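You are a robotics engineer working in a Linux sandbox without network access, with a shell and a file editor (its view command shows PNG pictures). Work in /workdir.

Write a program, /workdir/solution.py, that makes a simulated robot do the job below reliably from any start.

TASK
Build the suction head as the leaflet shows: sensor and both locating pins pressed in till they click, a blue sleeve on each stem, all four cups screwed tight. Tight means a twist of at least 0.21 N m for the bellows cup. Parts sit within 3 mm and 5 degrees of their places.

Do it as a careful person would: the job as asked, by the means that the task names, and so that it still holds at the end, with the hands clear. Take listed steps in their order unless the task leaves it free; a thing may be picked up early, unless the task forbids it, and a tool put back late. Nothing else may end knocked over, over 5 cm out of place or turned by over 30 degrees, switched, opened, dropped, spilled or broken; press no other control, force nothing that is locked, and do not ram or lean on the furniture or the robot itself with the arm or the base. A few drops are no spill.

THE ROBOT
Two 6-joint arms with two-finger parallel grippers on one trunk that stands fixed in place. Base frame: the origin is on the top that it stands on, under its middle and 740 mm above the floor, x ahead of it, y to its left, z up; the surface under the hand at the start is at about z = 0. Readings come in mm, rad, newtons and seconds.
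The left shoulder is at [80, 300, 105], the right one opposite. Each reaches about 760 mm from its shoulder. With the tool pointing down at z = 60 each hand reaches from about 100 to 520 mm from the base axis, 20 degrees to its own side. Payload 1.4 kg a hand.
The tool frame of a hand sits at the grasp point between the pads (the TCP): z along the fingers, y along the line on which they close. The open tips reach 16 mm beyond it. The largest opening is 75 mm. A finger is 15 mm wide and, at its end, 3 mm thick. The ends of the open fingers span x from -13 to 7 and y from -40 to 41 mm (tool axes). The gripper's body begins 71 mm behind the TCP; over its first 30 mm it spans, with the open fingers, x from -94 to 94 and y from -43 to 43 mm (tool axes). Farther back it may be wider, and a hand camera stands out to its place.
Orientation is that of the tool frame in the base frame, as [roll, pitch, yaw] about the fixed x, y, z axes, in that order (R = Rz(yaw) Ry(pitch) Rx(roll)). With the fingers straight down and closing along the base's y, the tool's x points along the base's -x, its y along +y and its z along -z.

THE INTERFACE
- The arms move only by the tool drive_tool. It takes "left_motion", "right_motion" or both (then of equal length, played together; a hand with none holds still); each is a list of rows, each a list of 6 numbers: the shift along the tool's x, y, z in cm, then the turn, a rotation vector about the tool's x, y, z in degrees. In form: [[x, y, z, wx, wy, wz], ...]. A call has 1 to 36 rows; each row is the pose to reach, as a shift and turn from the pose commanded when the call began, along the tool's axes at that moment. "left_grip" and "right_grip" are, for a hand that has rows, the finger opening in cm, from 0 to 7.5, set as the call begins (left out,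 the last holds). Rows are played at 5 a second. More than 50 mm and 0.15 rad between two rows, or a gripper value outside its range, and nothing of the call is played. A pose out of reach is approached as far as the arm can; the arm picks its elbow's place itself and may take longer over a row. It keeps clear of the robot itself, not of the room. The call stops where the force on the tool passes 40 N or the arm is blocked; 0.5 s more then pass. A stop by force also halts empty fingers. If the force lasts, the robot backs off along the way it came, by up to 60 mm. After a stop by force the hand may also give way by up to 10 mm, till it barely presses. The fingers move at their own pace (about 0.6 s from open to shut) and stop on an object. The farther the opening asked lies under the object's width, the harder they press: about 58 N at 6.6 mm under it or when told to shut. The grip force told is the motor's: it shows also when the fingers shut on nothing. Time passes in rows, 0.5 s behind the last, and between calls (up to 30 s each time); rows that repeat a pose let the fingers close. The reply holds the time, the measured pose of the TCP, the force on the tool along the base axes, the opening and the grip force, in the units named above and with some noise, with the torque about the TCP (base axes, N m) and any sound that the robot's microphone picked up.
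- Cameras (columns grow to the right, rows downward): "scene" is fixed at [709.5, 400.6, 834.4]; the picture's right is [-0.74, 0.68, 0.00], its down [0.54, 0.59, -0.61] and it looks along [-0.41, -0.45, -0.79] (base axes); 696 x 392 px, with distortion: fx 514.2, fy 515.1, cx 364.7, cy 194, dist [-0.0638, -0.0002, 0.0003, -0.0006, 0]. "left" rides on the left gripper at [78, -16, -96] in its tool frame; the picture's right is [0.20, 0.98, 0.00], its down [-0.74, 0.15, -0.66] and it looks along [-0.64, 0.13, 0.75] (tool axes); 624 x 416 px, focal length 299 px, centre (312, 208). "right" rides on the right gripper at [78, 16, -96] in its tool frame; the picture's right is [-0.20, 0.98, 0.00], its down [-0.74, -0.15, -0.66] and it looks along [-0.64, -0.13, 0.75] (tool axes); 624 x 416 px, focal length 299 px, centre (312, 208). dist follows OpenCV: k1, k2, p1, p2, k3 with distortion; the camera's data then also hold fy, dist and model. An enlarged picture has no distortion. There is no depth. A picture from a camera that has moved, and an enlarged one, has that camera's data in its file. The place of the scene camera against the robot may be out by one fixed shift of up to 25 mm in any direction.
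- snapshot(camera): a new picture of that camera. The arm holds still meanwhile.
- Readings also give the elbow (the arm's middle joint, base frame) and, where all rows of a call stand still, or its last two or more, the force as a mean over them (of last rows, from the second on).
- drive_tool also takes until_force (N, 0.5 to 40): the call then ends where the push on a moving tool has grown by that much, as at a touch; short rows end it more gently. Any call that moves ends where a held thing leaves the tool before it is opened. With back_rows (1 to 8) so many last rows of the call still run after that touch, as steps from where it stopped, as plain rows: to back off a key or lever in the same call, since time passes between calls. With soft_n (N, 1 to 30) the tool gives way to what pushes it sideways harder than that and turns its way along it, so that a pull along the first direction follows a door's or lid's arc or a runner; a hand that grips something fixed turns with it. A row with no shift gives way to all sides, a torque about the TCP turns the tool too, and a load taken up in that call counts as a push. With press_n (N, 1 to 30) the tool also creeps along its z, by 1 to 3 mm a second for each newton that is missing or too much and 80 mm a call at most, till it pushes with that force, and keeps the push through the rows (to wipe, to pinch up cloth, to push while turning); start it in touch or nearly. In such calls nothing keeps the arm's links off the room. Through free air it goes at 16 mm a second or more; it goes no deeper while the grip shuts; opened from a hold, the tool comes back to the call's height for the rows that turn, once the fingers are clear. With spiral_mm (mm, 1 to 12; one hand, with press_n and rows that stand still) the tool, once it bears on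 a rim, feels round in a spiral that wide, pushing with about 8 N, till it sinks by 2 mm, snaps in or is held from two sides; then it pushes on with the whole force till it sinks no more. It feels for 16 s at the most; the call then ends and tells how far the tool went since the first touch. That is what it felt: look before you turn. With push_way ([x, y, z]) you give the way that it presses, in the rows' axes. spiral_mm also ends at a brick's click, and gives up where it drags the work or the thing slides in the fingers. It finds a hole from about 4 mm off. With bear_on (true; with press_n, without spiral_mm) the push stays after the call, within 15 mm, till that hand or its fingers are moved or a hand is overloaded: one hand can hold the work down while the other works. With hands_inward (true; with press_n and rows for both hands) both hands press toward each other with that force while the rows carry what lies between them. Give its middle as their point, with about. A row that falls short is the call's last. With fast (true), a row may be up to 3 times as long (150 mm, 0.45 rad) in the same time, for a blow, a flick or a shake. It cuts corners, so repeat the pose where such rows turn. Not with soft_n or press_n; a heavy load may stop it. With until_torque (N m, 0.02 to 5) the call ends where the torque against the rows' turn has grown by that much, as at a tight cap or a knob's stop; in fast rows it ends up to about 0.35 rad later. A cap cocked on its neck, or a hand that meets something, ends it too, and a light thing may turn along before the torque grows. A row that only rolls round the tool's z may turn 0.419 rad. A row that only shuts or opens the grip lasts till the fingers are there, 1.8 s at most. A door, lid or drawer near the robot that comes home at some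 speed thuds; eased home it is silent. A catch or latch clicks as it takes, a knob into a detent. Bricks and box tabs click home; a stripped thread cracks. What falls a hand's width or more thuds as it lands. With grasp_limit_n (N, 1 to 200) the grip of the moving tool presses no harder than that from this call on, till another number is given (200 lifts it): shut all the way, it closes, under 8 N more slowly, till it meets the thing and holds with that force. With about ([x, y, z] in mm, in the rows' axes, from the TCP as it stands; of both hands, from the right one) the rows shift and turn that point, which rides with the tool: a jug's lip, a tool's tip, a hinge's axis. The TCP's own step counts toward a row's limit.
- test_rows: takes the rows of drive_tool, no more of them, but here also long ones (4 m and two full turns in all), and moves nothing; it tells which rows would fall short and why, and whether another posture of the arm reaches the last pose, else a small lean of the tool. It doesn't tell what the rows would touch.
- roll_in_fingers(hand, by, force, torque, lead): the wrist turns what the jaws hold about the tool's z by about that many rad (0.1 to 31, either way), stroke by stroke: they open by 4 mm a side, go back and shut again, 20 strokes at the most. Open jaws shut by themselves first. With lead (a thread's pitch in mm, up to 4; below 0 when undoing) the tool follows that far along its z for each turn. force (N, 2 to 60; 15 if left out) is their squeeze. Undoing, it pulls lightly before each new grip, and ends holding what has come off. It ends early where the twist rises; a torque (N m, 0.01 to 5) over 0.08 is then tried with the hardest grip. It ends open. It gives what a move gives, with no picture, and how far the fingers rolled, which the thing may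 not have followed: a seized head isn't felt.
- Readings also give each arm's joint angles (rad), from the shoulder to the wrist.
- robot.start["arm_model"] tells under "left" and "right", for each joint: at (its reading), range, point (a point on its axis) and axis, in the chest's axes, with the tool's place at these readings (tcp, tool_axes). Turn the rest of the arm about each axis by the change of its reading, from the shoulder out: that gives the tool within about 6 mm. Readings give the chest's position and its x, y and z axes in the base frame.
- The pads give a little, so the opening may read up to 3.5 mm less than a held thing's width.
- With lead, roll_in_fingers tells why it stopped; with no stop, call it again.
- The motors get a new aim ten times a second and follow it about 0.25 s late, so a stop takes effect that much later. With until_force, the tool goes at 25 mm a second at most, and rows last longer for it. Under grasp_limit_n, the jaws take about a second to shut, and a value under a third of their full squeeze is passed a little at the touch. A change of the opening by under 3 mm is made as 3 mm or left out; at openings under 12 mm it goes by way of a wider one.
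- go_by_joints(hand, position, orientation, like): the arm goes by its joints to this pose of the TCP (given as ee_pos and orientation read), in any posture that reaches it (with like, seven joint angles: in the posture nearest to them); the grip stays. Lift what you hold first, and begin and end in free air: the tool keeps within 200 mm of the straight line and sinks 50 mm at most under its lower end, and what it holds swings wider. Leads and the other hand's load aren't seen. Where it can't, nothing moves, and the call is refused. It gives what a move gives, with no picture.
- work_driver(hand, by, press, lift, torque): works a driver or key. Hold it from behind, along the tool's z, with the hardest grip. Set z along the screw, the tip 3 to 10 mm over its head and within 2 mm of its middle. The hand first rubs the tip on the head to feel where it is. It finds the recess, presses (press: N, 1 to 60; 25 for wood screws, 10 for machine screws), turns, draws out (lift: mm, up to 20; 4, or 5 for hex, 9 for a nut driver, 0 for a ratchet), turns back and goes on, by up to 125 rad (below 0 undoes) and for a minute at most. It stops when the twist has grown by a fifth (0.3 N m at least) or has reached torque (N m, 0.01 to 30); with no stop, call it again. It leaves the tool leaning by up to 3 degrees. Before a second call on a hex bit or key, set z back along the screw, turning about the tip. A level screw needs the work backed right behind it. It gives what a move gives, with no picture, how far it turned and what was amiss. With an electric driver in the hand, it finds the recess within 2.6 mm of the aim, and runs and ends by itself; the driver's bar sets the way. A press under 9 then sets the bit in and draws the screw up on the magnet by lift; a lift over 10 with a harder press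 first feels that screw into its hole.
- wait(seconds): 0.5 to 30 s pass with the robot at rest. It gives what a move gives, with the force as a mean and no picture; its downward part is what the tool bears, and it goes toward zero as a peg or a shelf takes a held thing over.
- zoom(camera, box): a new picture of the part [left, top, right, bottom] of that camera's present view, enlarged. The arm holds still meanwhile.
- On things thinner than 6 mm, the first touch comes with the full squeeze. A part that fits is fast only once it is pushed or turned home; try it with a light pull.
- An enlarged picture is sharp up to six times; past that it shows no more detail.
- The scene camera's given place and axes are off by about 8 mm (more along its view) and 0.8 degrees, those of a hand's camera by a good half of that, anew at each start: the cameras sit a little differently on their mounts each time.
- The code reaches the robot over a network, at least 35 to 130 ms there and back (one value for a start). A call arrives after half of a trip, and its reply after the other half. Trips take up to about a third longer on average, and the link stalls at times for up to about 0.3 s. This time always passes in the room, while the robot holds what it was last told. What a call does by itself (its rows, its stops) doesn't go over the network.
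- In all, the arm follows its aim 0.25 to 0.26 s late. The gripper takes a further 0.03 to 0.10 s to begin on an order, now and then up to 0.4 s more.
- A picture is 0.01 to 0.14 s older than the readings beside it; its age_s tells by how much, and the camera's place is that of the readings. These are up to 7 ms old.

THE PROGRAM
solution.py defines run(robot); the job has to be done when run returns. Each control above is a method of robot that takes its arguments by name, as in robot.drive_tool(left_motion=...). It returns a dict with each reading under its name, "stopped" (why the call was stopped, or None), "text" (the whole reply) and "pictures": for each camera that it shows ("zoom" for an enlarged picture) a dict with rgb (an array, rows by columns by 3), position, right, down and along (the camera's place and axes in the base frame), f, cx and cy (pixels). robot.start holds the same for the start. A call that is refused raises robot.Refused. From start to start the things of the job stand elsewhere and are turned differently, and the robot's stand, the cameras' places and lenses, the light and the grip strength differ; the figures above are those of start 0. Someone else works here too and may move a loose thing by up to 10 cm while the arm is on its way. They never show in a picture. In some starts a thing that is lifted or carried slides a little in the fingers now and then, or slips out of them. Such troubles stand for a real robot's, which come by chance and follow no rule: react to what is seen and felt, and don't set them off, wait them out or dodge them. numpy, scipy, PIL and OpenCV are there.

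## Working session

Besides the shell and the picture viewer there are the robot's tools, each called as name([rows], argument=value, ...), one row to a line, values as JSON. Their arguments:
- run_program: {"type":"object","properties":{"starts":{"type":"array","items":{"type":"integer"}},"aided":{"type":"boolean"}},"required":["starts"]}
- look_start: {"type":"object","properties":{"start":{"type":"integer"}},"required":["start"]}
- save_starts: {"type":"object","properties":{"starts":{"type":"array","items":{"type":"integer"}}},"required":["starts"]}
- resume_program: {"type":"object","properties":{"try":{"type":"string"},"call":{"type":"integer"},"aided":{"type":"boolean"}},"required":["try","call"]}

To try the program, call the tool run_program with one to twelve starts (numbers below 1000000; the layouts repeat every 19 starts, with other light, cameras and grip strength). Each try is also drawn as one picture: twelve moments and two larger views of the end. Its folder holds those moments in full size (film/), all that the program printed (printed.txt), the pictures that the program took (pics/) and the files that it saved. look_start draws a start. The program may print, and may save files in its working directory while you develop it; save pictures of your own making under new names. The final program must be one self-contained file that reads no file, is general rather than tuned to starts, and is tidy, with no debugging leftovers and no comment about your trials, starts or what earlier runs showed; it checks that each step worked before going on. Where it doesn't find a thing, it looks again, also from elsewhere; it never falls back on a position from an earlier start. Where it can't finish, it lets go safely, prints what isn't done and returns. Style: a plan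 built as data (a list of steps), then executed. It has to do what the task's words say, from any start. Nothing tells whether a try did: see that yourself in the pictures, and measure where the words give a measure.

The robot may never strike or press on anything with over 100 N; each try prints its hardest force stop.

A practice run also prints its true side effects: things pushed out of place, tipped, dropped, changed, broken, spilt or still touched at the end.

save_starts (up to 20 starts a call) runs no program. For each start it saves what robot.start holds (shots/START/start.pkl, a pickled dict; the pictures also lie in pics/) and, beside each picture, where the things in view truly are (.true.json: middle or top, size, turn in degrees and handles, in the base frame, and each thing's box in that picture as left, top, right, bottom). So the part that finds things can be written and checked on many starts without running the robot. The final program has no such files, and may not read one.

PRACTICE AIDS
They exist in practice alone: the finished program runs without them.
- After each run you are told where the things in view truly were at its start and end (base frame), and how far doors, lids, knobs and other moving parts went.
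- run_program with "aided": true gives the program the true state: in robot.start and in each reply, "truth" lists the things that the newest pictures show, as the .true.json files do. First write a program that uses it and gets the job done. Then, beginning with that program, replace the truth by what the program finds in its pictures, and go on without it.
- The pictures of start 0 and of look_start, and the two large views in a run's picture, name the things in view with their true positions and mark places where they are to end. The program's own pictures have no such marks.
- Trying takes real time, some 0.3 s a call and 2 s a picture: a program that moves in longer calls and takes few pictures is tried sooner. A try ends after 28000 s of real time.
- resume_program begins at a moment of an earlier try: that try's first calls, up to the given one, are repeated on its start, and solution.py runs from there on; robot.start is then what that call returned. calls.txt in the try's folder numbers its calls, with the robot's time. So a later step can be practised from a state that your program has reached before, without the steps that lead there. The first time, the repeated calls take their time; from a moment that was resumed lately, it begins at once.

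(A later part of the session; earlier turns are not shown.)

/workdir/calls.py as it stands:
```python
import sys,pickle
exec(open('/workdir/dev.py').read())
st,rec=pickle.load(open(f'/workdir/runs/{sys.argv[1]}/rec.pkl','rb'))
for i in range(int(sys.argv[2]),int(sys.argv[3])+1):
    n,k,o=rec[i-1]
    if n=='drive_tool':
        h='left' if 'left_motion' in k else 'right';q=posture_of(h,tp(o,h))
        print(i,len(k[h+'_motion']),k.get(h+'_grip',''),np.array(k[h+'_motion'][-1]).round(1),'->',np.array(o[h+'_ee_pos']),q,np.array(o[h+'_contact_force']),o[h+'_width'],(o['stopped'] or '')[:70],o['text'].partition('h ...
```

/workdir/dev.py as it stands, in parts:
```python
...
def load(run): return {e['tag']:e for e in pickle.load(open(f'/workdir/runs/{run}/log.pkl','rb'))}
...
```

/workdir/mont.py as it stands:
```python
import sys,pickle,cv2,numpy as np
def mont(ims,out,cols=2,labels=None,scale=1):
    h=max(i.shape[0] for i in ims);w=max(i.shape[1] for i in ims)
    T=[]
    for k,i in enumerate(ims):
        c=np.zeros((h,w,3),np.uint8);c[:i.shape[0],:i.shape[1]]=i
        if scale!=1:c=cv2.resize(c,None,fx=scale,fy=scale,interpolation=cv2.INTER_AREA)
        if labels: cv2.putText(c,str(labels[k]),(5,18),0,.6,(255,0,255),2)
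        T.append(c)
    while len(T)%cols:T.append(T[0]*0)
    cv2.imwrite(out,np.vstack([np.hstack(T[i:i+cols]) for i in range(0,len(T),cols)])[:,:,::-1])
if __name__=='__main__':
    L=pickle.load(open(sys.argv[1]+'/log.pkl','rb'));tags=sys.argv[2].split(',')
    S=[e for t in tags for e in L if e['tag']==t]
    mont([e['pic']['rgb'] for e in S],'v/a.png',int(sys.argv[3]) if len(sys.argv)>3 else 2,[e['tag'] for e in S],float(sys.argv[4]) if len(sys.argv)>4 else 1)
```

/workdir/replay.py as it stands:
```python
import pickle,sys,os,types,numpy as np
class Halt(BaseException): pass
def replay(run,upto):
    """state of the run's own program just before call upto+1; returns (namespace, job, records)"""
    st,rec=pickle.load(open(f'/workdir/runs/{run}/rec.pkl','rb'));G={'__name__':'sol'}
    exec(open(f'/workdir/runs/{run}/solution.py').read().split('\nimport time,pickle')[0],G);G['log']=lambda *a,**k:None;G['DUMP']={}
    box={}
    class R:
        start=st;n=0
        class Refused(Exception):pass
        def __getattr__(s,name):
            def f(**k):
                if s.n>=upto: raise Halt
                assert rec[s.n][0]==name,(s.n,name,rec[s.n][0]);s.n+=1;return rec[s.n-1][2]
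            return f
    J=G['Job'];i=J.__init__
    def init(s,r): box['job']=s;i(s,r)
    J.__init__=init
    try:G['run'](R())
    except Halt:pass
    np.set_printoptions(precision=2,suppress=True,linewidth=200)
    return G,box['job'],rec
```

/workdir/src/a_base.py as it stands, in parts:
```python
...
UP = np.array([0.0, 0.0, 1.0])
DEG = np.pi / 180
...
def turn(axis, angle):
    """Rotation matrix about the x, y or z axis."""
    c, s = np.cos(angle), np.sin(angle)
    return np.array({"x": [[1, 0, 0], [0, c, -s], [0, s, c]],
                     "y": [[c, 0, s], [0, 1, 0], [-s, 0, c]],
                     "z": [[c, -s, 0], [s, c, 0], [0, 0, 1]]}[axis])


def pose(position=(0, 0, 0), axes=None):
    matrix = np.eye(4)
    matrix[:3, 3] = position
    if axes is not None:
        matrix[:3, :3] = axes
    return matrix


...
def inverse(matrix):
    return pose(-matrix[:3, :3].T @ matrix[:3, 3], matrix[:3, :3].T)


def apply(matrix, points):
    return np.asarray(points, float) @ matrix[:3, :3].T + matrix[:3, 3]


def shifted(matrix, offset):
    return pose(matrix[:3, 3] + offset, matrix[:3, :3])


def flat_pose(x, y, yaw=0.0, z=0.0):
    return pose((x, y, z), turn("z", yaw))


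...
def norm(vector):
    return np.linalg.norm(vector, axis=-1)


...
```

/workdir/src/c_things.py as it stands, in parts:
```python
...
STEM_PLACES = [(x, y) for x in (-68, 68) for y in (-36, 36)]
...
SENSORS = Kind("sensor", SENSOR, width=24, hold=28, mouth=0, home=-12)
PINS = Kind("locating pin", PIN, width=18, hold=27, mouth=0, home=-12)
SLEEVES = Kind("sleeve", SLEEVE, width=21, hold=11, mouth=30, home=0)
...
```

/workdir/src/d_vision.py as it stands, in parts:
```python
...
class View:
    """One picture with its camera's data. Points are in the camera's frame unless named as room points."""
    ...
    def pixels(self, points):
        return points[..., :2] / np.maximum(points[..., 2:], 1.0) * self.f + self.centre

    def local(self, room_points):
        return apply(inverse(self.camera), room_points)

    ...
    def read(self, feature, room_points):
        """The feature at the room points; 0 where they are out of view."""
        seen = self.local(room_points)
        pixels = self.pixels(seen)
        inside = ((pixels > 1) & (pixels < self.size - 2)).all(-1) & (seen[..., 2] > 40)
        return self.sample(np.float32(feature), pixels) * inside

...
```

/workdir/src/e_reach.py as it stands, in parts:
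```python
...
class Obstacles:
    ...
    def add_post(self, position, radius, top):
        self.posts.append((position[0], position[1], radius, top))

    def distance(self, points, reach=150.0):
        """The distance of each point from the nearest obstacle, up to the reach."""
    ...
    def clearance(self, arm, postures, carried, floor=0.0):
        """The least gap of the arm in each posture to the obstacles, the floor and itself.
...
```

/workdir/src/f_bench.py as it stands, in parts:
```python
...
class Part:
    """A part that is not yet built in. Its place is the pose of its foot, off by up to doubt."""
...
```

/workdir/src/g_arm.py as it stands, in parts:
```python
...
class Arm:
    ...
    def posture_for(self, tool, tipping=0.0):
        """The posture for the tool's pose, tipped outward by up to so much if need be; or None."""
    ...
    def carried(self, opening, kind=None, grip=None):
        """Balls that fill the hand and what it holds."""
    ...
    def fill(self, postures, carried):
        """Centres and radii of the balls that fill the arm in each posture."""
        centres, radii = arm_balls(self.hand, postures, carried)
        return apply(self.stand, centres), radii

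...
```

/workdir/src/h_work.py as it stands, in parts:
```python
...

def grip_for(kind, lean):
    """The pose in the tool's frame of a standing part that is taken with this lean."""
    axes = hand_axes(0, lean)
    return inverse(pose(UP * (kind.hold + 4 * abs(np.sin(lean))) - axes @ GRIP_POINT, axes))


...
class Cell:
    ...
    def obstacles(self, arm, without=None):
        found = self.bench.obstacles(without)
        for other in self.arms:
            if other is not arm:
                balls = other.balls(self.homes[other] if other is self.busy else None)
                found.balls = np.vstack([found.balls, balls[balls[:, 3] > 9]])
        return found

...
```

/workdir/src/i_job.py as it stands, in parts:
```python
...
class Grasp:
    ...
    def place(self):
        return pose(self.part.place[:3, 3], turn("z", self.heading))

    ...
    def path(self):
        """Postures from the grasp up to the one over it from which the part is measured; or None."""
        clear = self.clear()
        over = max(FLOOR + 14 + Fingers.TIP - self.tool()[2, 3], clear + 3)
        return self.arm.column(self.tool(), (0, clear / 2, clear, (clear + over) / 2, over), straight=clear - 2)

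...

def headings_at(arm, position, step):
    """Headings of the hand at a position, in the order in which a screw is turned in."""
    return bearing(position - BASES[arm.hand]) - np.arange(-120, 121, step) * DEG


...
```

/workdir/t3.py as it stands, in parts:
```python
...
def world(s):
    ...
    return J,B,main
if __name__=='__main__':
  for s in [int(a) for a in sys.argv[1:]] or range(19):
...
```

run_program(starts=[0,2,3,4,5,6,10,12,13,14])

```text
start 0: the program ran to its end; ended at 444 s after 275 calls; force stops 0; side effects: none; picture: runs/018_start0/film.png
truly, at the start (base frame, mm): spacer sleeve middle [498.0, 76.0, 11.0], turned 171.0 degrees; spacer sleeve middle [538.0, -44.0, 11.0], turned -178.0 degrees; spacer sleeve middle [278.0, 68.0, 11.0], turned -176.0 degrees; spacer sleeve middle [211.0, 36.0, 11.0], turned -164.0 degrees; bellows cup middle [623.0, 10.0, 19.0], turned 122.0 degrees; bellows cup middle [616.0, -59.0, 19.0], turned 78.0 degrees; bellows cup middle [181.0, 94.0, 19.0], turned 69.0 degrees; bellows cup middle [87.0, 72.0, 19.0], turned 54.0 degrees; locating pin middle [260.0, -161.0, 37.0], turned 73.0 degrees; locating pin middle [154.0, -129.0, 37.0], turned 73.0 degrees; part sensor middle [207.0, -145.0, 36.0], turned 73.0 degrees; leaflet middle [436.0, -341.0, 133.0], turned -177.0 degrees; pin holder middle [207.0, -145.0, 10.0], turned 163.0 degrees
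truly, at the end (base frame, mm): spacer sleeve middle [498.0, 76.0, 11.0], turned 171.0 degrees; spacer sleeve middle [538.0, -44.0, 11.0], turned -178.0 degrees; spacer sleeve middle [278.0, 68.0, 11.0], turned -176.0 degrees; spacer sleeve middle [211.0, 36.0, 11.0], turned -164.0 degrees; bellows cup middle [623.0, 10.0, 19.0], turned 122.0 degrees; bellows cup middle [616.0, -59.0, 19.0], turned 78.0 degrees; bellows cup middle [181.0, 94.0, 19.0], turned 69.0 degrees; bellows cup middle [87.0, 72.0, 19.0], turned 54.0 degrees; locating pin middle [260.0, -161.0, 37.0], turned 73.0 degrees; locating pin middle [359.0, -26.0, 75.0], turned 141.0 degrees; part sensor middle [360.0, -68.0, 74.0], turned 97.0 degrees; leaflet middle [436.0, -341.0, 133.0], turned -177.0 degrees; pin holder middle [207.0, -145.0, 10.0], turned 163.0 degrees
SETBACK locating pin (0, 42) no locating pin is to be found within reach
SETBACK locating pin (0, 42) no locating pin is to be found within reach
SETBACK locating pin (0, 42) no locating pin is to be found within reach
SETBACK locating pin (0, 42) no locating pin is to be found within reach
SETBACK locating pin (0, 42) no locating pin is to be found within reach
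SETBACK locating pin (0, 42) no locating pin is to be found within reach
SETBACK locating pin (0, 42) no locating pin is to be found within reach
SETBACK locating pin (0, 42) no locating pin is to be found within reach
Stopped: no locating pin is to be found within reach. Not done:
  press in: locating pin at (0, 42) on the plate
  slide on: sleeve at (-68, -36) on the plate
  slide on: sleeve at (-68, 36) on the plate
  slide on: sleeve at (68, -36) on the plate
  slide on: sleeve at (68, 36) on the plate
  start on thread: cup at (-68, -36) on the plate
  tighten: cup at (-68, -36) on the plate
  start on thread: cup at (-68, 36) on the plate
  tighten: cup at (-68, 36) on the plate
  start on thread: cup at (68, -36) on the plate
  tighten: cup at (68, -36) on the plate
  start on thread: cup at (68, 36) on the plate
  tighten: cup at (68, 36) on the plate
cpu 75 calls 275

start 2: the program ran to its end; ended at 1238 s after 644 calls; force stops 0; side effects: none; picture: runs/018_start2/film.png
truly, at the start (base frame, mm): spacer sleeve middle [222.0, -119.0, 11.0], turned -46.0 degrees; spacer sleeve middle [286.0, -8.0, 11.0], turned -46.0 degrees; spacer sleeve middle [368.0, -359.0, 11.0], turned -51.0 degrees; spacer sleeve middle [434.0, -344.0, 11.0], turned -47.0 degrees; bellows cup middle [200.0, 16.0, 19.0], turned -150.0 degrees; bellows cup middle [415.0, -467.0, 19.0], turned -100.0 degrees; bellows cup middle [570.0, -404.0, 19.0], turned -159.0 degrees; locating pin middle [490.0, -239.0, 37.0], turned -133.0 degrees; locating pin middle [570.0, -313.0, 37.0], turned -133.0 degrees; part sensor middle [530.0, -276.0, 36.0], turned -133.0 degrees; leaflet middle [490.0, 12.0, 133.0], turned -49.0 degrees
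truly, at the end (base frame, mm): spacer sleeve middle [381.0, -266.0, 69.0], turned -150.0 degrees; spacer sleeve middle [432.0, -214.0, 69.0], turned 119.0 degrees; spacer sleeve middle [337.0, -118.0, 69.0], turned -19.0 degrees; spacer sleeve middle [285.0, -170.0, 69.0], turned 7.0 degrees; bellows cup middle [382.0, -266.0, 98.0], turned 153.0 degrees; bellows cup middle [337.0, -119.0, 98.0], turned -95.0 degrees; bellows cup middle [286.0, -170.0, 98.0], turned 57.0 degrees; bellows cup middle [433.0, -215.0, 98.0], turned -83.0 degrees; locating pin middle [330.0, -222.0, 75.0], turned 158.0 degrees; locating pin middle [389.0, -162.0, 75.0], turned -149.0 degrees; part sensor middle [359.0, -192.0, 74.0], turned -8.0 degrees; leaflet middle [490.0, 12.0, 133.0], turned -49.0 degrees
! other grasp 43 heading 150 cost 17.23
The suction head is built.
cpu 52 calls 644

start 3: the program ran to its end; ended at 1367 s after 800 calls; force stops 0; side effects: none; picture: runs/018_start3/film.png
truly, at the start (base frame, mm): spacer sleeve middle [232.0, 283.0, 11.0], turned -150.0 degrees; spacer sleeve middle [436.0, 216.0, 11.0], turned -102.0 degrees; spacer sleeve middle [79.0, -10.0, 11.0], turned -109.0 degrees; spacer sleeve middle [188.0, 51.0, 11.0], turned -109.0 degrees; bellows cup middle [309.0, 311.0, 19.0], turned 148.0 degrees; bellows cup middle [454.0, 311.0, 19.0], turned 109.0 degrees; bellows cup middle [60.0, -147.0, 19.0], turned 116.0 degrees; bellows cup middle [93.0, -92.0, 19.0], turned 131.0 degrees; locating pin middle [298.0, -79.0, 37.0], turned 125.0 degrees; locating pin middle [208.0, -142.0, 37.0], turned 125.0 degrees; part sensor middle [253.0, -111.0, 36.0], turned 125.0 degrees; pin holder middle [253.0, -111.0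, 10.0], turned -145.0 degrees; leaflet middle [578.0, 48.0, 133.0], turned -123.0 degrees
truly, at the end (base frame, mm): spacer sleeve middle [376.0, 87.0, 69.0], turned -45.0 degrees; spacer sleeve middle [325.0, 138.0, 69.0], turned -137.0 degrees; spacer sleeve middle [279.0, -8.0, 69.0], turned 53.0 degrees; bellows cup middle [376.0, 88.0, 98.0], turned -154.0 degrees; bellows cup middle [325.0, 139.0, 98.0], turned 169.0 degrees; bellows cup middle [280.0, -8.0, 98.0], turned -126.0 degrees; bellows cup middle [229.0, 42.0, 98.0], turned 81.0 degrees; locating pin middle [273.0, 95.0, 75.0], turned 152.0 degrees; locating pin middle [333.0, 35.0, 75.0], turned 162.0 degrees; part sensor middle [303.0, 65.0, 74.0], turned 147.0 degrees; pin holder middle [253.0, -110.0, 10.0], turned -145.0 degrees; leaflet middle [578.0, 48.0, 133.0], turned -123.0 degrees
! other grasp 28 heading -65 cost 10.03
! slid [ 0.37 -0.04 -0.12] [-0.57  0.61] 0.79 0.89 #99
! other grasp 36 heading -115 cost 13.88
The suction head is built.
cpu 64 calls 800

start 4: the program ran to its end; ended at 1290 s after 651 calls; force stops 0; side effects: none; picture: runs/018_start4/film.png
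truly, at the start (base frame, mm): spacer sleeve middle [307.0, 236.0, 11.0], turned -95.0 degrees; spacer sleeve middle [338.0, 291.0, 11.0], turned -123.0 degrees; spacer sleeve middle [105.0, -21.0, 11.0], turned -86.0 degrees; spacer sleeve middle [235.0, 20.0, 11.0], turned -50.0 degrees; bellows cup middle [251.0, 243.0, 19.0], turned 142.0 degrees; bellows cup middle [426.0, 267.0, 19.0], turned -165.0 degrees; bellows cup middle [294.0, -210.0, 19.0], turned -169.0 degrees; bellows cup middle [212.0, -161.0, 19.0], turned -148.0 degrees; locating pin middle [430.0, -124.0, 37.0], turned 150.0 degrees; locating pin middle [374.0, -219.0, 37.0], turned 150.0 degrees; part sensor middle [402.0, -171.0, 36.0], turned 150.0 degrees; pin holder middle [402.0, -171.0, 10.0], turned -120.0 degrees; leaflet middle [566.0, 223.0, 133.0], turned -90.0 degrees
truly, at the end (base frame, mm): spacer sleeve middle [354.0, 42.0, 69.0], turned 21.0 degrees; spacer sleeve middle [283.0, 178.0, 69.0], turned -6.0 degrees; spacer sleeve middle [281.0, 42.0, 69.0], turned 24.0 degrees; bellows cup middle [282.0, 178.0, 98.0], turned 135.0 degrees; bellows cup middle [354.0, 178.0, 98.0], turned -176.0 degrees; bellows cup middle [354.0, 42.0, 98.0], turned -83.0 degrees; bellows cup middle [282.0, 42.0, 98.0], turned 168.0 degrees; locating pin middle [360.0, 110.0, 75.0], turned -151.0 degrees; locating pin middle [276.0, 110.0, 75.0], turned 108.0 degrees; part sensor middle [318.0, 110.0, 74.0], turned 155.0 degrees; pin holder middle [402.0, -171.0, 10.0], turned -120.0 degrees; leaflet middle [566.0, 223.0, 133.0], turned -90.0 degrees
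The suction head is built.
cpu 55 calls 651

start 5: the program ran to its end; ended at 1378 s after 763 calls; force stops 0; side effects: none; picture: runs/018_start5/film.png
truly, at the start (base frame, mm): spacer sleeve middle [115.0, -125.0, 11.0], turned -23.0 degrees; spacer sleeve middle [371.0, -52.0, 11.0], turned -48.0 degrees; spacer sleeve middle [320.0, -431.0, 11.0], turned -51.0 degrees; spacer sleeve middle [441.0, -274.0, 11.0], turned -60.0 degrees; bellows cup middle [52.0, -77.0, 19.0], turned -101.0 degrees; bellows cup middle [311.0, 4.0, 19.0], turned -140.0 degrees; bellows cup middle [381.0, -412.0, 19.0], turned -113.0 degrees; bellows cup middle [474.0, -448.0, 19.0], turned -168.0 degrees; locating pin middle [553.0, -276.0, 37.0], turned -149.0 degrees; locating pin middle [609.0, -371.0, 37.0], turned -149.0 degrees; part sensor middle [581.0, -324.0, 36.0], turned -149.0 degrees; leaflet middle [548.0, -19.0, 133.0], turned -44.0 degrees
truly, at the end (base frame, mm): spacer sleeve middle [285.0, -170.0, 69.0], turned -53.0 degrees; spacer sleeve middle [381.0, -266.0, 69.0], turned 3.0 degrees; spacer sleeve middle [336.0, -119.0, 69.0], turned 99.0 degrees; spacer sleeve middle [432.0, -215.0, 69.0], turned -108.0 degrees; bellows cup middle [382.0, -266.0, 98.0], turned -90.0 degrees; bellows cup middle [433.0, -215.0, 98.0], turned -65.0 degrees; bellows cup middle [286.0, -170.0, 98.0], turned 39.0 degrees; bellows cup middle [337.0, -119.0, 98.0], turned -84.0 degrees; locating pin middle [330.0, -222.0, 75.0], turned -130.0 degrees; locating pin middle [389.0, -163.0, 75.0], turned 168.0 degrees; part sensor middle [359.0, -192.0, 74.0], turned -150.0 degrees; leaflet middle [548.0, -19.0, 133.0], turned -44.0 degrees
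! slid [ 2.36 -0.28 -0.69] [0.39 2.96] 0.57 0.66 #20
! slid [-1.49  0.09  0.86] [ 0.08 -4.48] 0.51 0.62 #23
! slid [ -0.68  -0.01 -14.86] [-0.02  0.95] 0.30 0.84 #44
! slid [-0.15 -0.1  -0.86] [0.64 0.72] 0.77 0.87 #98
SETBACK sleeve (68, 36) the sleeve is not made out in the fingers
! slid [-3.34  0.35  0.3 ] [ -0.09 -14.84] 0.26 0.59 #103
! slid [ 3.67 -0.4  -4.16] [  0.17 -11.09] 0.55 0.73 #106
SETBACK sleeve (68, 36) the sleeve does not go down its stem
SETBACK sleeve (68, 36) the sleeve does not go down its stem
! other grasp 0 heading 28 cost 6.79
The suction head is built.
cpu 67 calls 763

start 6: the program ran to its end; ended at 1252 s after 638 calls; force stops 0; side effects: none; picture: runs/018_start6/film.png
truly, at the start (base frame, mm): spacer sleeve middle [273.0, -99.0, 11.0], turned -34.0 degrees; spacer sleeve middle [360.0, -63.0, 11.0], turned -21.0 degrees; spacer sleeve middle [377.0, -381.0, 11.0], turned -45.0 degrees; spacer sleeve middle [445.0, -405.0, 11.0], turned -19.0 degrees; bellows cup middle [231.0, 4.0, 19.0], turned -97.0 degrees; bellows cup middle [70.0, -73.0, 19.0], turned -151.0 degrees; bellows cup middle [463.0, -456.0, 19.0], turned -140.0 degrees; bellows cup middle [525.0, -422.0, 19.0], turned -144.0 degrees; locating pin middle [520.0, -202.0, 37.0], turned -134.0 degrees; locating pin middle [599.0, -279.0, 37.0], turned -134.0 degrees; part sensor middle [559.0, -241.0, 36.0], turned -134.0 degrees; pin holder middle [559.0, -241.0, 10.0], turned -44.0 degrees; leaflet middle [503.0, 33.0, 133.0], turned -47.0 degrees
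truly, at the end (base frame, mm): spacer sleeve middle [433.0, -215.0, 69.0], turned 136.0 degrees; spacer sleeve middle [382.0, -265.0, 69.0], turned -110.0 degrees; spacer sleeve middle [286.0, -169.0, 69.0], turned 17.0 degrees; spacer sleeve middle [336.0, -119.0, 69.0], turned -27.0 degrees; bellows cup middle [286.0, -170.0, 98.0], turned -38.0 degrees; bellows cup middle [433.0, -215.0, 98.0], turned -99.0 degrees; bellows cup middle [337.0, -119.0, 98.0], turned 53.0 degrees; bellows cup middle [382.0, -266.0, 98.0], turned -83.0 degrees; locating pin middle [330.0, -222.0, 75.0], turned 2.0 degrees; locating pin middle [389.0, -162.0, 75.0], turned 163.0 degrees; part sensor middle [359.0, -192.0, 74.0], turned 86.0 degrees; pin holder middle [559.0, -241.0, 10.0], turned -44.0 degrees; leaflet middle [503.0, 33.0, 133.0], turned -47.0 degrees
! other grasp 0 heading -69 cost 6.79
! other grasp 20 heading -15 cost 9.81
The suction head is built.
cpu 56 calls 638

start 10: the program ran to its end; ended at 1243 s after 639 calls; force stops 0; side effects: none; picture: runs/018_start10/film.png
truly, at the start (base frame, mm): spacer sleeve middle [165.0, -223.0, 11.0], turned -25.0 degrees; spacer sleeve middle [251.0, -133.0, 11.0], turned -75.0 degrees; spacer sleeve middle [312.0, -317.0, 11.0], turned -71.0 degrees; spacer sleeve middle [430.0, -352.0, 11.0], turned -41.0 degrees; bellows cup middle [136.0, -69.0, 19.0], turned -113.0 degrees; bellows cup middle [69.0, -83.0, 19.0], turned -149.0 degrees; bellows cup middle [508.0, -450.0, 19.0], turned -113.0 degrees; bellows cup middle [572.0, -415.0, 19.0], turned -135.0 degrees; locating pin middle [509.0, -213.0, 37.0], turned -148.0 degrees; locating pin middle [567.0, -306.0, 37.0], turned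 -148.0 degrees; part sensor middle [538.0, -259.0, 36.0], turned -148.0 degrees; leaflet middle [535.0, 23.0, 133.0], turned -45.0 degrees
truly, at the end (base frame, mm): spacer sleeve middle [382.0, -265.0, 69.0], turned -6.0 degrees; spacer sleeve middle [433.0, -215.0, 69.0], turned 100.0 degrees; spacer sleeve middle [336.0, -119.0, 69.0], turned 13.0 degrees; spacer sleeve middle [285.0, -169.0, 69.0], turned 25.0 degrees; bellows cup middle [286.0, -170.0, 98.0], turned -62.0 degrees; bellows cup middle [337.0, -119.0, 98.0], turned -63.0 degrees; bellows cup middle [382.0, -266.0, 98.0], turned 25.0 degrees; bellows cup middle [433.0, -215.0, 98.0], turned -49.0 degrees; locating pin middle [329.0, -222.0, 75.0], turned -3.0 degrees; locating pin middle [389.0, -162.0, 75.0], turned -165.0 degrees; part sensor middle [359.0, -192.0, 74.0], turned 106.0 degrees; leaflet middle [535.0, 23.0, 133.0], turned -45.0 degrees
! other grasp 0 heading 119 cost 6.10
! slid [ 1.06 -0.08  0.1 ] [ 0.01 -4.01] 0.51 0.88 #56
SETBACK sleeve (68, 36) the fingers did not close on the sleeve
SETBACK sleeve (68, 36) the sleeve is not where it was
The suction head is built.
cpu 51 calls 639

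start 12: the program ran to its end; ended at 26 s after 9 calls; force stops 0; side effects: none; picture: runs/018_start12/film.png
truly, at the start (base frame, mm): spacer sleeve middle [148.0, -184.0, 11.0], turned -84.0 degrees; spacer sleeve middle [292.0, -149.0, 11.0], turned -114.0 degrees; spacer sleeve middle [306.0, -356.0, 11.0], turned -84.0 degrees; spacer sleeve middle [351.0, -433.0, 11.0], turned -85.0 degrees; bellows cup middle [169.0, 5.0, 19.0], turned -170.0 degrees; bellows cup middle [372.0, 12.0, 19.0], turned 145.0 degrees; bellows cup middle [169.0, -429.0, 19.0], turned -162.0 degrees; bellows cup middle [259.0, -529.0, 19.0], turned 143.0 degrees; locating pin middle [472.0, -465.0, 37.0], turned 164.0 degrees; locating pin middle [440.0, -571.0, 37.0], turned 164.0 degrees; part sensor middle [456.0, -518.0, 36.0], turned 164.0 degrees; pin holder middle [456.0, -518.0, 10.0], turned -106.0 degrees
truly, at the end (base frame, mm): spacer sleeve middle [148.0, -184.0, 11.0], turned -84.0 degrees; spacer sleeve middle [292.0, -149.0, 11.0], turned -114.0 degrees; spacer sleeve middle [306.0, -356.0, 11.0], turned -84.0 degrees; spacer sleeve middle [351.0, -433.0, 11.0], turned -85.0 degrees; bellows cup middle [169.0, -429.0, 19.0], turned -162.0 degrees; bellows cup middle [259.0, -529.0, 19.0], turned 143.0 degrees; locating pin middle [472.0, -465.0, 37.0], turned 164.0 degrees; locating pin middle [440.0, -571.0, 37.0], turned 164.0 degrees; part sensor middle [456.0, -518.0, 36.0], turned 164.0 degrees; pin holder middle [456.0, -518.0, 10.0], turned -106.0 degrees
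Stopped: the right arm finds no free way. Not done:
  press in: sensor at (0, 0) on the plate
  press in: locating pin at (0, -42) on the plate
  press in: locating pin at (0, 42) on the plate
  slide on: sleeve at (-68, -36) on the plate
  slide on: sleeve at (-68, 36) on the plate
  slide on: sleeve at (68, -36) on the plate
  slide on: sleeve at (68, 36) on the plate
  start on thread: cup at (-68, -36) on the plate
  tighten: cup at (-68, -36) on the plate
  start on thread: cup at (-68, 36) on the plate
  tighten: cup at (-68, 36) on the plate
  start on thread: cup at (68, -36) on the plate
  tighten: cup at (68, -36) on the plate
  start on thread: cup at (68, 36) on the plate
  tighten: cup at (68, 36) on the plate
cpu 2 calls 9

start 13: the program ran to its end; ended at 23 s after 9 calls; force stops 0; side effects: none; picture: runs/018_start13/film.png
truly, at the start (base frame, mm): spacer sleeve middle [201.0, -177.0, 11.0], turned -70.0 degrees; spacer sleeve middle [249.0, -192.0, 11.0], turned -12.0 degrees; spacer sleeve middle [308.0, -381.0, 11.0], turned -26.0 degrees; spacer sleeve middle [500.0, -329.0, 11.0], turned -42.0 degrees; bellows cup middle [151.0, -199.0, 19.0], turned -117.0 degrees; bellows cup middle [120.0, -88.0, 19.0], turned -133.0 degrees; bellows cup middle [460.0, -494.0, 19.0], turned -172.0 degrees; bellows cup middle [543.0, -447.0, 19.0], turned -140.0 degrees; locating pin middle [581.0, -270.0, 37.0], turned -131.0 degrees; locating pin middle [664.0, -342.0, 37.0], turned -131.0 degrees; part sensor middle [623.0, -306.0, 36.0], turned -131.0 degrees; leaflet middle [433.0, -17.0, 133.0], turned -32.0 degrees
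truly, at the end (base frame, mm): spacer sleeve middle [201.0, -177.0, 11.0], turned -70.0 degrees; spacer sleeve middle [249.0, -192.0, 11.0], turned -12.0 degrees; spacer sleeve middle [308.0, -381.0, 11.0], turned -26.0 degrees; spacer sleeve middle [500.0, -329.0, 11.0], turned -42.0 degrees; bellows cup middle [151.0, -199.0, 19.0], turned -117.0 degrees; bellows cup middle [120.0, -88.0, 19.0], turned -133.0 degrees; bellows cup middle [460.0, -494.0, 19.0], turned -172.0 degrees; bellows cup middle [543.0, -447.0, 19.0], turned -140.0 degrees; locating pin middle [581.0, -270.0, 37.0], turned -131.0 degrees; locating pin middle [664.0, -342.0, 37.0], turned -131.0 degrees; part sensor middle [623.0, -306.0, 36.0], turned -131.0 degrees; leaflet middle [433.0, -17.0, 133.0], turned -32.0 degrees
Stopped: the right arm finds no free way. Not done:
  press in: sensor at (0, 0) on the plate
  press in: locating pin at (0, -42) on the plate
  press in: locating pin at (0, 42) on the plate
  slide on: sleeve at (-68, -36) on the plate
  slide on: sleeve at (-68, 36) on the plate
  slide on: sleeve at (68, -36) on the plate
  slide on: sleeve at (68, 36) on the plate
  start on thread: cup at (-68, -36) on the plate
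  tighten: cup at (-68, -36) on the plate
  start on thread: cup at (-68, 36) on the plate
  tighten: cup at (-68, 36) on the plate
  start on thread: cup at (68, -36) on the plate
  tighten: cup at (68, -36) on the plate
  start on thread: cup at (68, 36) on the plate
  tighten: cup at (68, 36) on the plate
cpu 1 calls 9

start 14: the program ran to its end; ended at 687 s after 446 calls; force stops 0; side effects: none; picture: runs/018_start14/film.png
truly, at the start (base frame, mm): spacer sleeve middle [263.0, -201.0, 11.0], turned -44.0 degrees; spacer sleeve middle [161.0, -112.0, 11.0], turned -76.0 degrees; spacer sleeve middle [373.0, -405.0, 11.0], turned -69.0 degrees; spacer sleeve middle [435.0, -376.0, 11.0], turned -76.0 degrees; bellows cup middle [84.0, -90.0, 19.0], turned -157.0 degrees; bellows cup middle [252.0, -8.0, 19.0], turned -168.0 degrees; bellows cup middle [361.0, -497.0, 19.0], turned -100.0 degrees; bellows cup middle [456.0, -445.0, 19.0], turned -153.0 degrees; locating pin middle [475.0, -221.0, 37.0], turned -104.0 degrees; locating pin middle [581.0, -248.0, 37.0], turned -104.0 degrees; part sensor middle [528.0, -234.0, 36.0], turned -104.0 degrees; pin holder middle [528.0, -234.0, 10.0], turned -14.0 degrees; leaflet middle [535.0, 19.0, 133.0], turned -43.0 degrees
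truly, at the end (base frame, mm): spacer sleeve middle [263.0, -201.0, 11.0], turned -44.0 degrees; spacer sleeve middle [336.0, -118.0, 69.0], turned -103.0 degrees; spacer sleeve middle [382.0, -265.0, 69.0], turned -68.0 degrees; spacer sleeve middle [286.0, -169.0, 69.0], turned -24.0 degrees; bellows cup middle [84.0, -90.0, 19.0], turned -157.0 degrees; bellows cup middle [252.0, -8.0, 19.0], turned -168.0 degrees; bellows cup middle [361.0, -497.0, 19.0], turned -100.0 degrees; bellows cup middle [456.0, -445.0, 19.0], turned -153.0 degrees; locating pin middle [329.0, -222.0, 75.0], turned -175.0 degrees; locating pin middle [389.0, -162.0, 75.0], turned -159.0 degrees; part sensor middle [359.0, -192.0, 74.0], turned 28.0 degrees; pin holder middle [528.0, -235.0, 10.0], turned -14.0 degrees; leaflet middle [535.0, 19.0, 133.0], turned -43.0 degrees
SETBACK sensor (0, 0) the sensor is no longer under the fingers
SETBACK sleeve (68, 36) no sleeve is to be found within reach
SETBACK sleeve (68, 36) no sleeve is to be found within reach
SETBACK sleeve (68, 36) no sleeve is to be found within reach
SETBACK sleeve (68, 36) no sleeve is to be found within reach
SETBACK sleeve (68, 36) no sleeve is to be found within reach
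SETBACK sleeve (68, 36) no sleeve is to be found within reach
SETBACK sleeve (68, 36) no sleeve is to be found within reach
SETBACK sleeve (68, 36) no sleeve is to be found within reach
Stopped: no sleeve is to be found within reach. Not done:
  slide on: sleeve at (68, 36) on the plate
  start on thread: cup at (-68, -36) on the plate
  tighten: cup at (-68, -36) on the plate
  start on thread: cup at (-68, 36) on the plate
  tighten: cup at (-68, 36) on the plate
  start on thread: cup at (68, -36) on the plate
  tighten: cup at (68, -36) on the plate
  start on thread: cup at (68, 36) on the plate
  tighten: cup at (68, 36) on the plate
cpu 87 calls 446
```

```bash
cd /workdir; cat runs/018_start12/log.txt; echo; cat runs/018_start13/log.txt; echo; python calls.py 018_start12 1 9; python calls.py 018_start13 1 9;  python - <<'E'
import cv2,numpy as np
a=[cv2.imread(f'/workdir/runs/018_start{s}/film.png')[:600] for s in (12,13)]
cv2.imwrite('/workdir/v/a.png',np.vstack([x[:400] for x in a]))
E
```

```text
[4]   plate [26.64 -0.75 -4.82] [-3.28 -2.44 -1.04] 0.89 472 #1
[6]   plate [-21.15  -4.     1.18] [1.69 1.18 0.65] 0.83 438 #2
[4]   plate [-5.13 -0.44 -6.06] [-3.96  1.22 -1.2 ] 0.85 416 #1
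[6]   plate [-10.34  -1.66   3.15] [ 1.45 -2.78  0.42] 0.53 278 #2
1 13  [  9.5   0.3  -4.1  -0.5 -13.3   0.9] -> [304.1 297.7 168.7] [-0.01 -0.12  1.75  1.3   0.01  0.  ] [1.5 0.  1.1] 75.0  
2 2  [-0.  -0.1  0.5  0.8  1.3 -0.3] -> [304.5 297.7 165.9] [-0.01 -0.11  1.75  1.3  -0.   -0.  ] [ 0.1 -0.1 -0.4] 75.0  
3 22 7.5 [-17.7  31.4  -4.   -2.5 -11.5 -14.4] -> [ 335.8 -226.8  163.2] [0.25 0.05 1.61 1.29 0.02 0.  ] [-1.1 -0.4 -0.2] 75.0  
5 25 7.5 [ 7.  10.3 -1.4 24.2 -9.5 55.4] -> [ 255.7 -152.4  160.8] [ 0.71 -0.    1.67  1.53 -0.34 -1.3 ] [1.2 0.6 0.3] 75.0  
7 36 7.5 [-15.  -13.6   7.  -42.9  -4.2 -97.7] -> [ 279.  -284.9  164.8] [0.09 0.02 1.66 1.53 0.08 0.43] [-0.8  0.3 -0.6] 75.0  
8 2  [ 0.4 -0.4 -0.2  0.5 -1.2 -3. ] -> [ 279.9 -289.6  165.6] [0.08 0.   1.66 1.52 0.08 0.5 ] [ 1.2 -0.1  1. ] 75.0  
9 19 7.5 [ 20.5 -11.8  -1.1  13.3 -11.2  93.2] -> [ 171.9 -498.5  164.6] [-1.05 -0.15  1.79  1.33 -0.02 -0.  ] [-0.2 -0.6  0.5] 75.0  
1 5  [ -0.2   1.   -4.8   0.5 -13.9  11.4] -> [301.5 252.5 171.5] [-0.2  -0.12  1.74  1.3   0.    0.  ] [1.4 0.7 0.6] 75.0  
2 2  [ 0.8 -0.2  1.2  0.8  3.1  0. ] -> [296.6 253.1 162.9] [-0.19 -0.12  1.77  1.29 -0.   -0.  ] [-0.2  0.3  0.4] 75.0  
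3 23 7.5 [-17.   33.3  -4.   -3.3 -11.4 -17.9] -> [ 330.9 -210.8  162.8] [0.31 0.05 1.61 1.29 0.02 0.  ] [-0.3  0.1 -0.1] 75.0  
5 24 7.5 [ 6.9 11.  -1.4 22.7 -8.6 56.1] -> [ 243.4 -133.7  160.7] [ 0.79 -0.    1.67  1.52 -0.33 -1.36] [1.7 0.2 0.7] 75.0  
7 36 7.5 [-14.9 -13.3   6.5 -43.9   0.6 -97.5] -> [ 249.6 -174.1  163.7] [ 0.59  0.01  1.66  1.53 -0.2  -0.81] [-0.6  0.2  0.2] 75.0  
8 3  [ 0.6 -0.8 -0.3  0.9 -2.5 -6. ] -> [ 242.8 -178.6  165.6] [ 0.63 -0.02  1.68  1.53 -0.23 -0.73] [1.2 0.2 1.2] 75.0  
9 28 7.5 [  4.4 -31.3   5.9  -4.    4.1  53.4] -> [ 170.4 -492.6  168.4] [-1.04 -0.14  1.76  1.38 -0.01  0.01] [ 1.   0.5 -0.1] 75.0  
```

View /workdir/v/a.png

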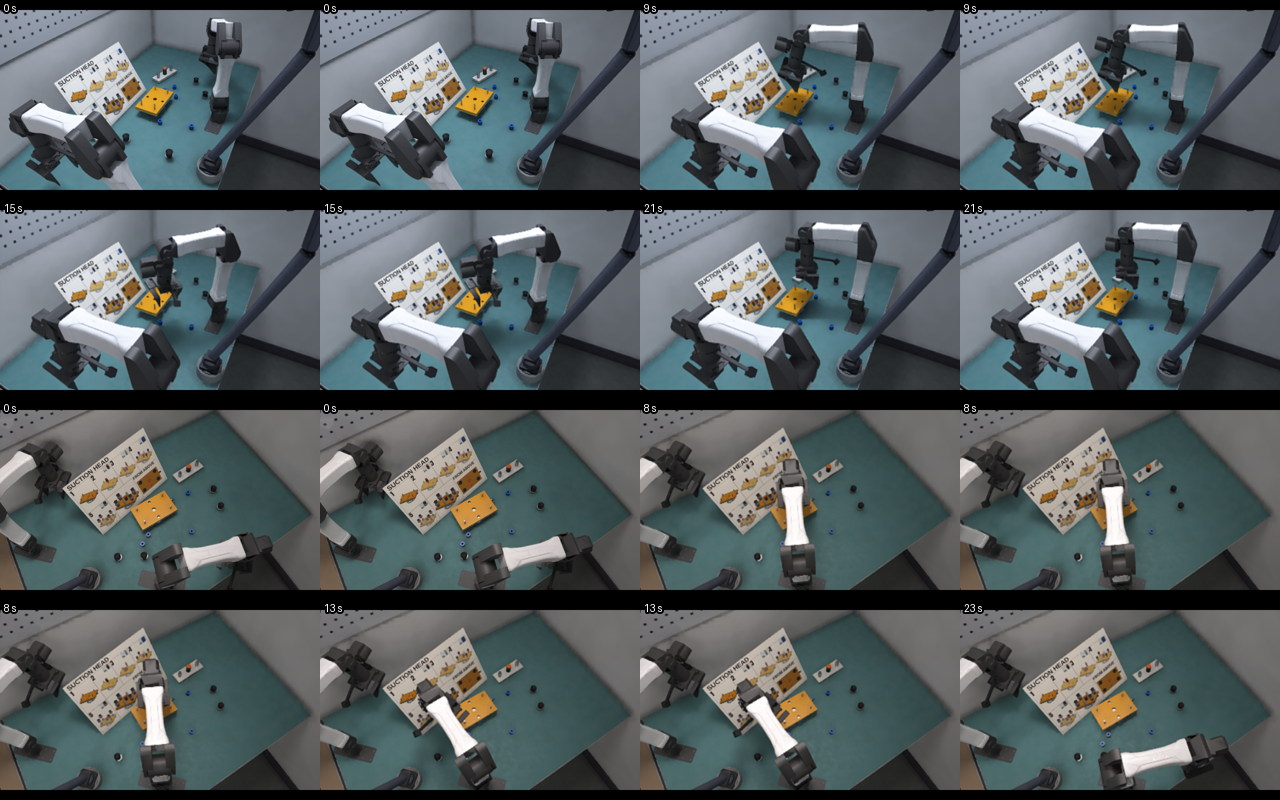

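```bash
cd /workdir && grep -n -m1 SETBACK runs/018_start0/log.txt; grep -n -m1 'SETBACK sleeve' runs/018_start14/log.txt; grep -B6 -m1 'SETBACK' runs/018_start14/log.txt | cut -c1-200; cat > q6.py <<'E'
from replay import *
def why(G,job,part,arms=None,top=8):
    B=job.bench;res=[]
    for arm in arms or job.arms:
        ob=job.obstacles(arm,part)
        for lean in G['LEANS']:
            for h in G['headings_at'](arm,part.place[:3,3],6):
                g=G['Grasp'](0,arm,part,G['grip_for'](part.kind,lean),h,0);path=g.path()
                if path is None: continue
                balls=arm.carried(part.kind.width+8);c,r=arm.fill(np.array(path),balls);d=ob.distance(c[:,:-6],100.)-r[:-6];i,j=np.unravel_index(d.argmin(),d.shape)
                res.append((round(d.min(),1),arm.hand,round(lean*57.3),round(h*57.3),int(i),balls[j].round() if j<len(balls) else j-len(balls),c[i,j].round()))
    for x in sorted(res,key=lambda x:-x[0])[:top]:print(x)
if __name__=='__main__':
    G,job,rec=replay(sys.argv[1],int(sys.argv[2]));B=job.bench;inv=G['inverse']
    print('plate',B.plate[:3,3],G['bearing'](B.plate[:,0])*57.3,'leaflet',B.leaflet[:3,3],G['bearing'](B.leaflet[:,0])*57.3)
    for p in B.parts:
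        print(p.kind.name,p.middle,G['apply'](inv(B.plate),p.middle),G['apply'](inv(B.leaflet),p.middle))
        if p.kind.name.startswith(sys.argv[3]): why(G,job,p)
E
(python q6.py 018_start0 170 loc > v/o1.txt & python q6.py 018_start14 330 sle > v/o2.txt; wait); cat v/o1.txt v/o2.txt
```

```text
65:[126] SETBACK locating pin (0, 42) no locating pin is to be found within reach
184:[297] SETBACK sleeve (68, 36) no sleeve is to be found within reach
[21] plate [ 358.18 -191.92   58.  ] -44.63 8
[22] sensor right [ 542. -246.    8.] lean -14 heading -102 cost 5.20
[25]   holder [18.27 -9.97  0.91 -0.01] 0.62 297 #8
[25]   part sensor [ 526.74 -231.96    8.91] [-0.28 -0.12 -1.59] 0.57 144 #9
[30]   holder [-0.61  0.39  1.39  0.  ] 0.78 407 #10
[30]   part sensor [ 527.24 -232.49    9.39] [-1.27 -1.53 -1.55] 0.49 123 #11
[30] SETBACK sensor (0, 0) the sensor is no longer under the fingers
plate [359.71 -67.03  58.  ] -179.72065536070252 leaflet [ 435. -348.    0.] -175.51292757442778
sleeve [281.71  73.97  11.  ] [  77.28 -141.4   -47.  ] [ 119.71 -432.7    11.  ]
sleeve [212.68  41.02  11.  ] [ 146.48 -108.79  -47.  ] [ 191.11 -405.26   11.  ]
sleeve [536.68 -42.98  11.  ] [-177.09  -23.14  -47.  ] [-125.3 -296.1   11. ]
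sleeve [500.68  80.02  11.  ] [-141.72 -146.32  -47.  ] [ -99.06 -421.54   11.  ]
cup [623.68  17.02  18.7 ] [-264.39  -82.7   -39.3 ] [-216.74 -349.09   18.7 ]
cup [182.68  86.02  18.7 ] [ 176.25 -153.95  -39.3 ] [ 217.49 -452.47   18.7 ]
cup [617.68 -51.98  18.7 ] [-258.04  -13.73  -39.3 ] [-205.34 -280.77   18.7 ]
cup [86.68 68.02 18.7 ] [ 272.34 -136.44  -39.3 ] [ 314.61 -442.06   18.7 ]
cup [ 251.68 -156.98   18.7 ] [108.49  89.4  -39.3 ] [ 167.77 -204.81   18.7 ]
locating pin [ 257.6  -160.43   37.  ] [102.59  92.88 -21.  ] [ 162.14 -200.91   37.  ]
(np.float64(-4.1), 'left', 48, -31, 0, array([  5., -15.,  12.,   2.]), array([ 250., -173.,   32.]))
(np.float64(-4.1), 'right', 20, 143, 0, array([ -5., -15.,  12.,   2.]), array([ 262., -145.,   35.]))
(np.float64(-4.1), 'right', 20, 137, 0, array([-5., 14., 12.,  2.]), array([ 243., -167.,   35.]))
(np.float64(-4.1), 'right', 48, -31, 0, array([  5., -15.,  12.,   2.]), array([ 250., -173.,   32.]))
(np.float64(-4.3), 'left', 43, -31, 0, array([  5., -15.,  12.,   2.]), array([ 249., -172.,   32.]))
(np.float64(-4.3), 'right', 20, 131, 0, array([ 5., 14., 12.,  2.]), array([ 249., -172.,   32.]))
(np.float64(-4.3), 'right', 43, -31, 0, array([  5., -15.,  12.,   2.]), array([ 249., -172.,   32.]))
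(np.float64(-4.5), 'left', 36, -31, 0, array([  5., -15.,  12.,   2.]), array([ 249., -172.,   32.]))
plate [ 358.44 -191.77   58.  ] -44.77180578145853 leaflet [545.  15.   0.] -40.5029832864064
sleeve [ 262.44 -200.77   11.  ] [-61.82 -74.   -47.  ] [ -74.73 -347.58   11.  ]
(np.float64(0.1), 'right', -14, -94, 2, array([ 5., 16., 12.,  2.]), array([ 279., -197.,   31.]))
(np.float64(-0.7), 'right', -14, -88, 0, array([ 5., 16., 12.,  2.]), array([ 278., -195.,   10.]))
(np.float64(-2.3), 'right', 48, 80, 1, array([-28., -18.,  -9.,   3.]), array([ 281., -198.,   56.]))
(np.float64(-3.1), 'right', -14, -82, 0, array([ -3.,  24., -42.,  10.]), array([ 288., -213.,   61.]))
(np.float64(-3.4), 'right', 48, 86, 0, array([-28., -18.,  -9.,   3.]), array([ 281., -196.,   48.]))
(np.float64(-4.3), 'right', 48, 92, 1, array([-28., -18.,  -9.,   3.]), array([ 280., -194.,   56.]))
(np.float64(-4.7), 'right', 43, 80, 1, array([-28., -18.,  -9.,   3.]), array([ 281., -195.,   55.]))
(np.float64(-5.0), 'right', 48, 98, 1, array([-28., -18.,  -9.,   3.]), array([ 279., -192.,   56.]))
cup [ 82.44 -89.77  18.7 ] [-267.78 -121.96  -39.3 ] [-283.69 -380.08   18.7 ]
cup [250.44 -14.77  18.7 ] [-201.33   49.6   -39.3 ] [-204.65 -213.94   18.7 ]
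cup [ 361.44 -497.77   18.7 ] [ 217.63 -215.13  -39.3 ] [ 193.44 -509.13   18.7 ]
cup [ 457.44 -446.77   18.7 ] [ 249.87 -111.32  -39.3 ] [ 233.31 -408.     18.7 ]
```

```bash
cd /workdir && python - <<'E'
import cv2,numpy as np,glob,json
exec(open('/workdir/dev.py').read())
# pictures from low eye points that show the plate
best=[]
for run,P in (('018_start14',(359,-192)),('018_start10',(359,-192)),('018_start5',(359,-192)),('018_start2',(359,-192))):
    st,rec=pickle.load(open(f'runs/{run}/rec.pkl','rb'))
    for i,(n,k,o) in enumerate(rec):
        if n=='snapshot' and k['camera']!='scene':
            v=View(o['pictures'][k['camera']]);c=np.array([*P,25.]);d=v.camera[:3,3]-c;px=v.pixels(v.local(c))
            if v.local(c)[2]>50 and 60<px[0]<560 and 30<px[1]<330: best.append((d[2]/norm(d),run,i,v,px,norm(d)))
best.sort(key=lambda b:b[0]);ims=[]
for b in best[:24:3]:
    w=int(90000/b[5]);im=cv2.getRectSubPix((255*(b[3].rgb/255.)**.6).astype(np.uint8),(w,int(w*.7)),tuple(map(float,b[4])));ims.append(cv2.resize(im,(400,280))[::-1,::-1].copy());print(b[:3],b[5])
mont(ims,'v/a.png',4,list(range(8)))
E
```

```text
(np.float64(0.3940323122972739), '018_start5', 691) 290.5853058914025
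(np.float64(0.4552920301202597), '018_start14', 343) 480.79031812215186
(np.float64(0.457406092154887), '018_start14', 427) 480.5357947125271
(np.float64(0.4603082803181488), '018_start14', 335) 480.98200590042865
(np.float64(0.49884531778051117), '018_start5', 686) 300.6944129843453
(np.float64(0.5298795601979222), '018_start10', 228) 307.0509078312585
(np.float64(0.5636506629270465), '018_start14', 38) 259.7353460736524
(np.float64(0.5909068313650768), '018_start5', 246) 268.9087205726137
```

View /workdir/v/a.png

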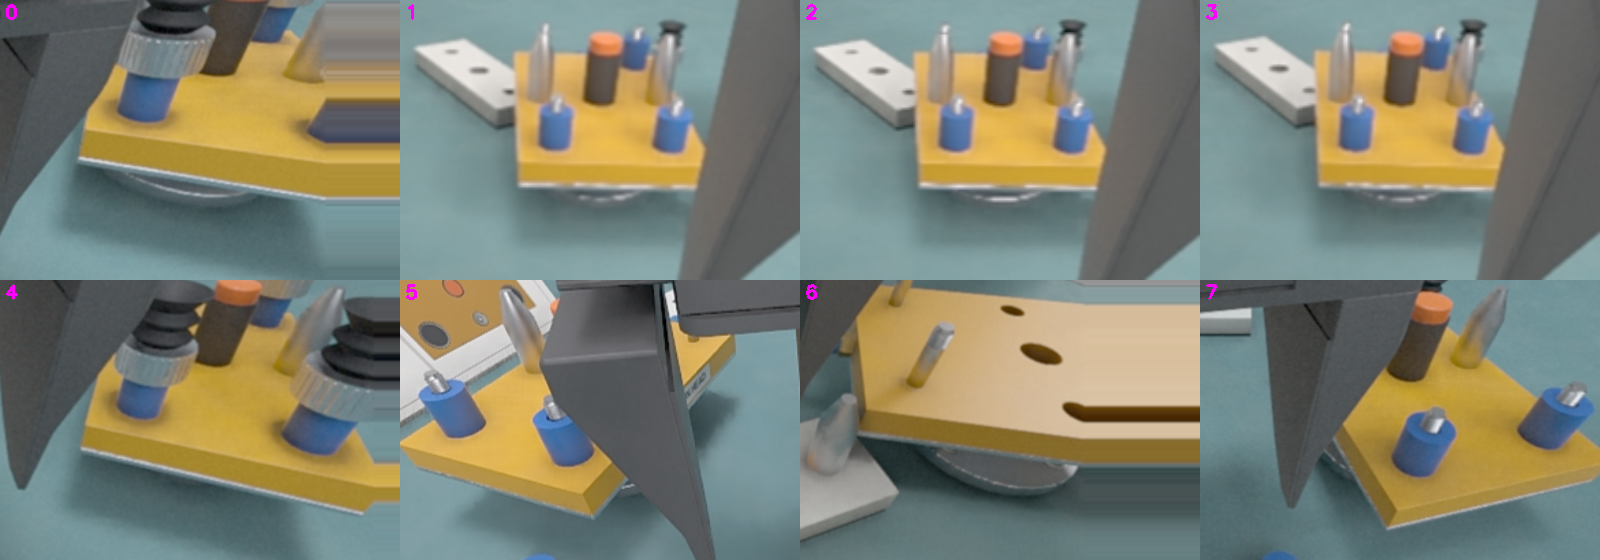

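```bash
cd /workdir && cat > t7.py <<'E'
from t3 import *
J,B,main=world(14);B.plate=flat_pose(358.5,-191.8,-45*DEG,58);B.parts=[]
for k,s in [(SENSORS,(0,0)),(PINS,(0,42)),(PINS,(0,-42))]+[(SLEEVES,s) for s in STEM_PLACES[:3]]:B.built[k,s]=k.home
for rel in [(-62,-74),(-20,-72),(50,-73),(-106,-30),(106,30),(0,73)]:
  part=Part(SLEEVES,pose(apply(B.plate,(*rel,-58))),1);res=[]
  for arm in J.arms[1:]:
    ob=J.obstacles(arm,part);n,d=ob.blocks[0];ob.blocks[0]=(np.vstack([n,-UP]),np.r_[d,-38]);n,d=ob.blocks[1];ob.blocks[1]=(np.vstack([n,-UP]),np.r_[d,-38]);ob.add_post(B.plate[:3,3],52,40)
    balls=arm.carried(21+8)
    for lean in np.array([-36,-26,-14,0,20,36,48])*DEG:
      for h in headings_at(arm,part.place[:3,3],6):
        T=flat_pose(*part.place[:2,3],h)@inverse(grip_for(SLEEVES,lean))
        for slant in (0,.6,-.6):
            way=UP+slant*turn('z',h)[:,0];path=[arm.posture_for(shifted(T,way*z)) for z in (0,12,24,40,60)]
            if any(q is None for q in path):continue
            res.append((round(ob.clearance(arm,np.array(path),balls).min(),1),round(lean/DEG),round(h/DEG),slant))
  print(rel,[max([r for r in res if (r[3]==0)==f and r[1]>=lo],default=None) for f in (True,False) for lo in (-14,-40)])
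E
python t7.py | sed 's/np.float64//g'
```

```text
(-62, -74) [((0.0), -14, -94, 0), ((0.0), -14, -94, 0), ((2.5), -14, -94, 0.6), ((5.1), -26, -94, 0.6)]
(-20, -72) [((-0.4), -14, -103, 0), ((-0.4), -14, -103, 0), ((3.7), -14, -103, 0.6), ((5.9), -26, -103, 0.6)]
(50, -73) [((3.3), -14, -116, 0), ((3.3), -14, -116, 0), ((7.5), -14, -116, 0.6), ((11.0), -26, -116, 0.6)]
(-106, -30) [((0.8), -14, 159, 0), ((2.3), -26, 153, 0), ((0.8), -14, 159, 0.6), ((4.3), -26, 159, 0.6)]
(106, 30) [((-9.5), 36, 104, 0), ((-8.3), -36, -76, 0), ((-9.1), 48, 68, -0.6), ((-9.1), 48, 68, -0.6)]
(0, 73) [((7.4), 0, 43, 0), ((7.4), 0, 43, 0), ((7.4), 0, 43, 0.6), ((7.4), 0, 43, 0.6)]
```

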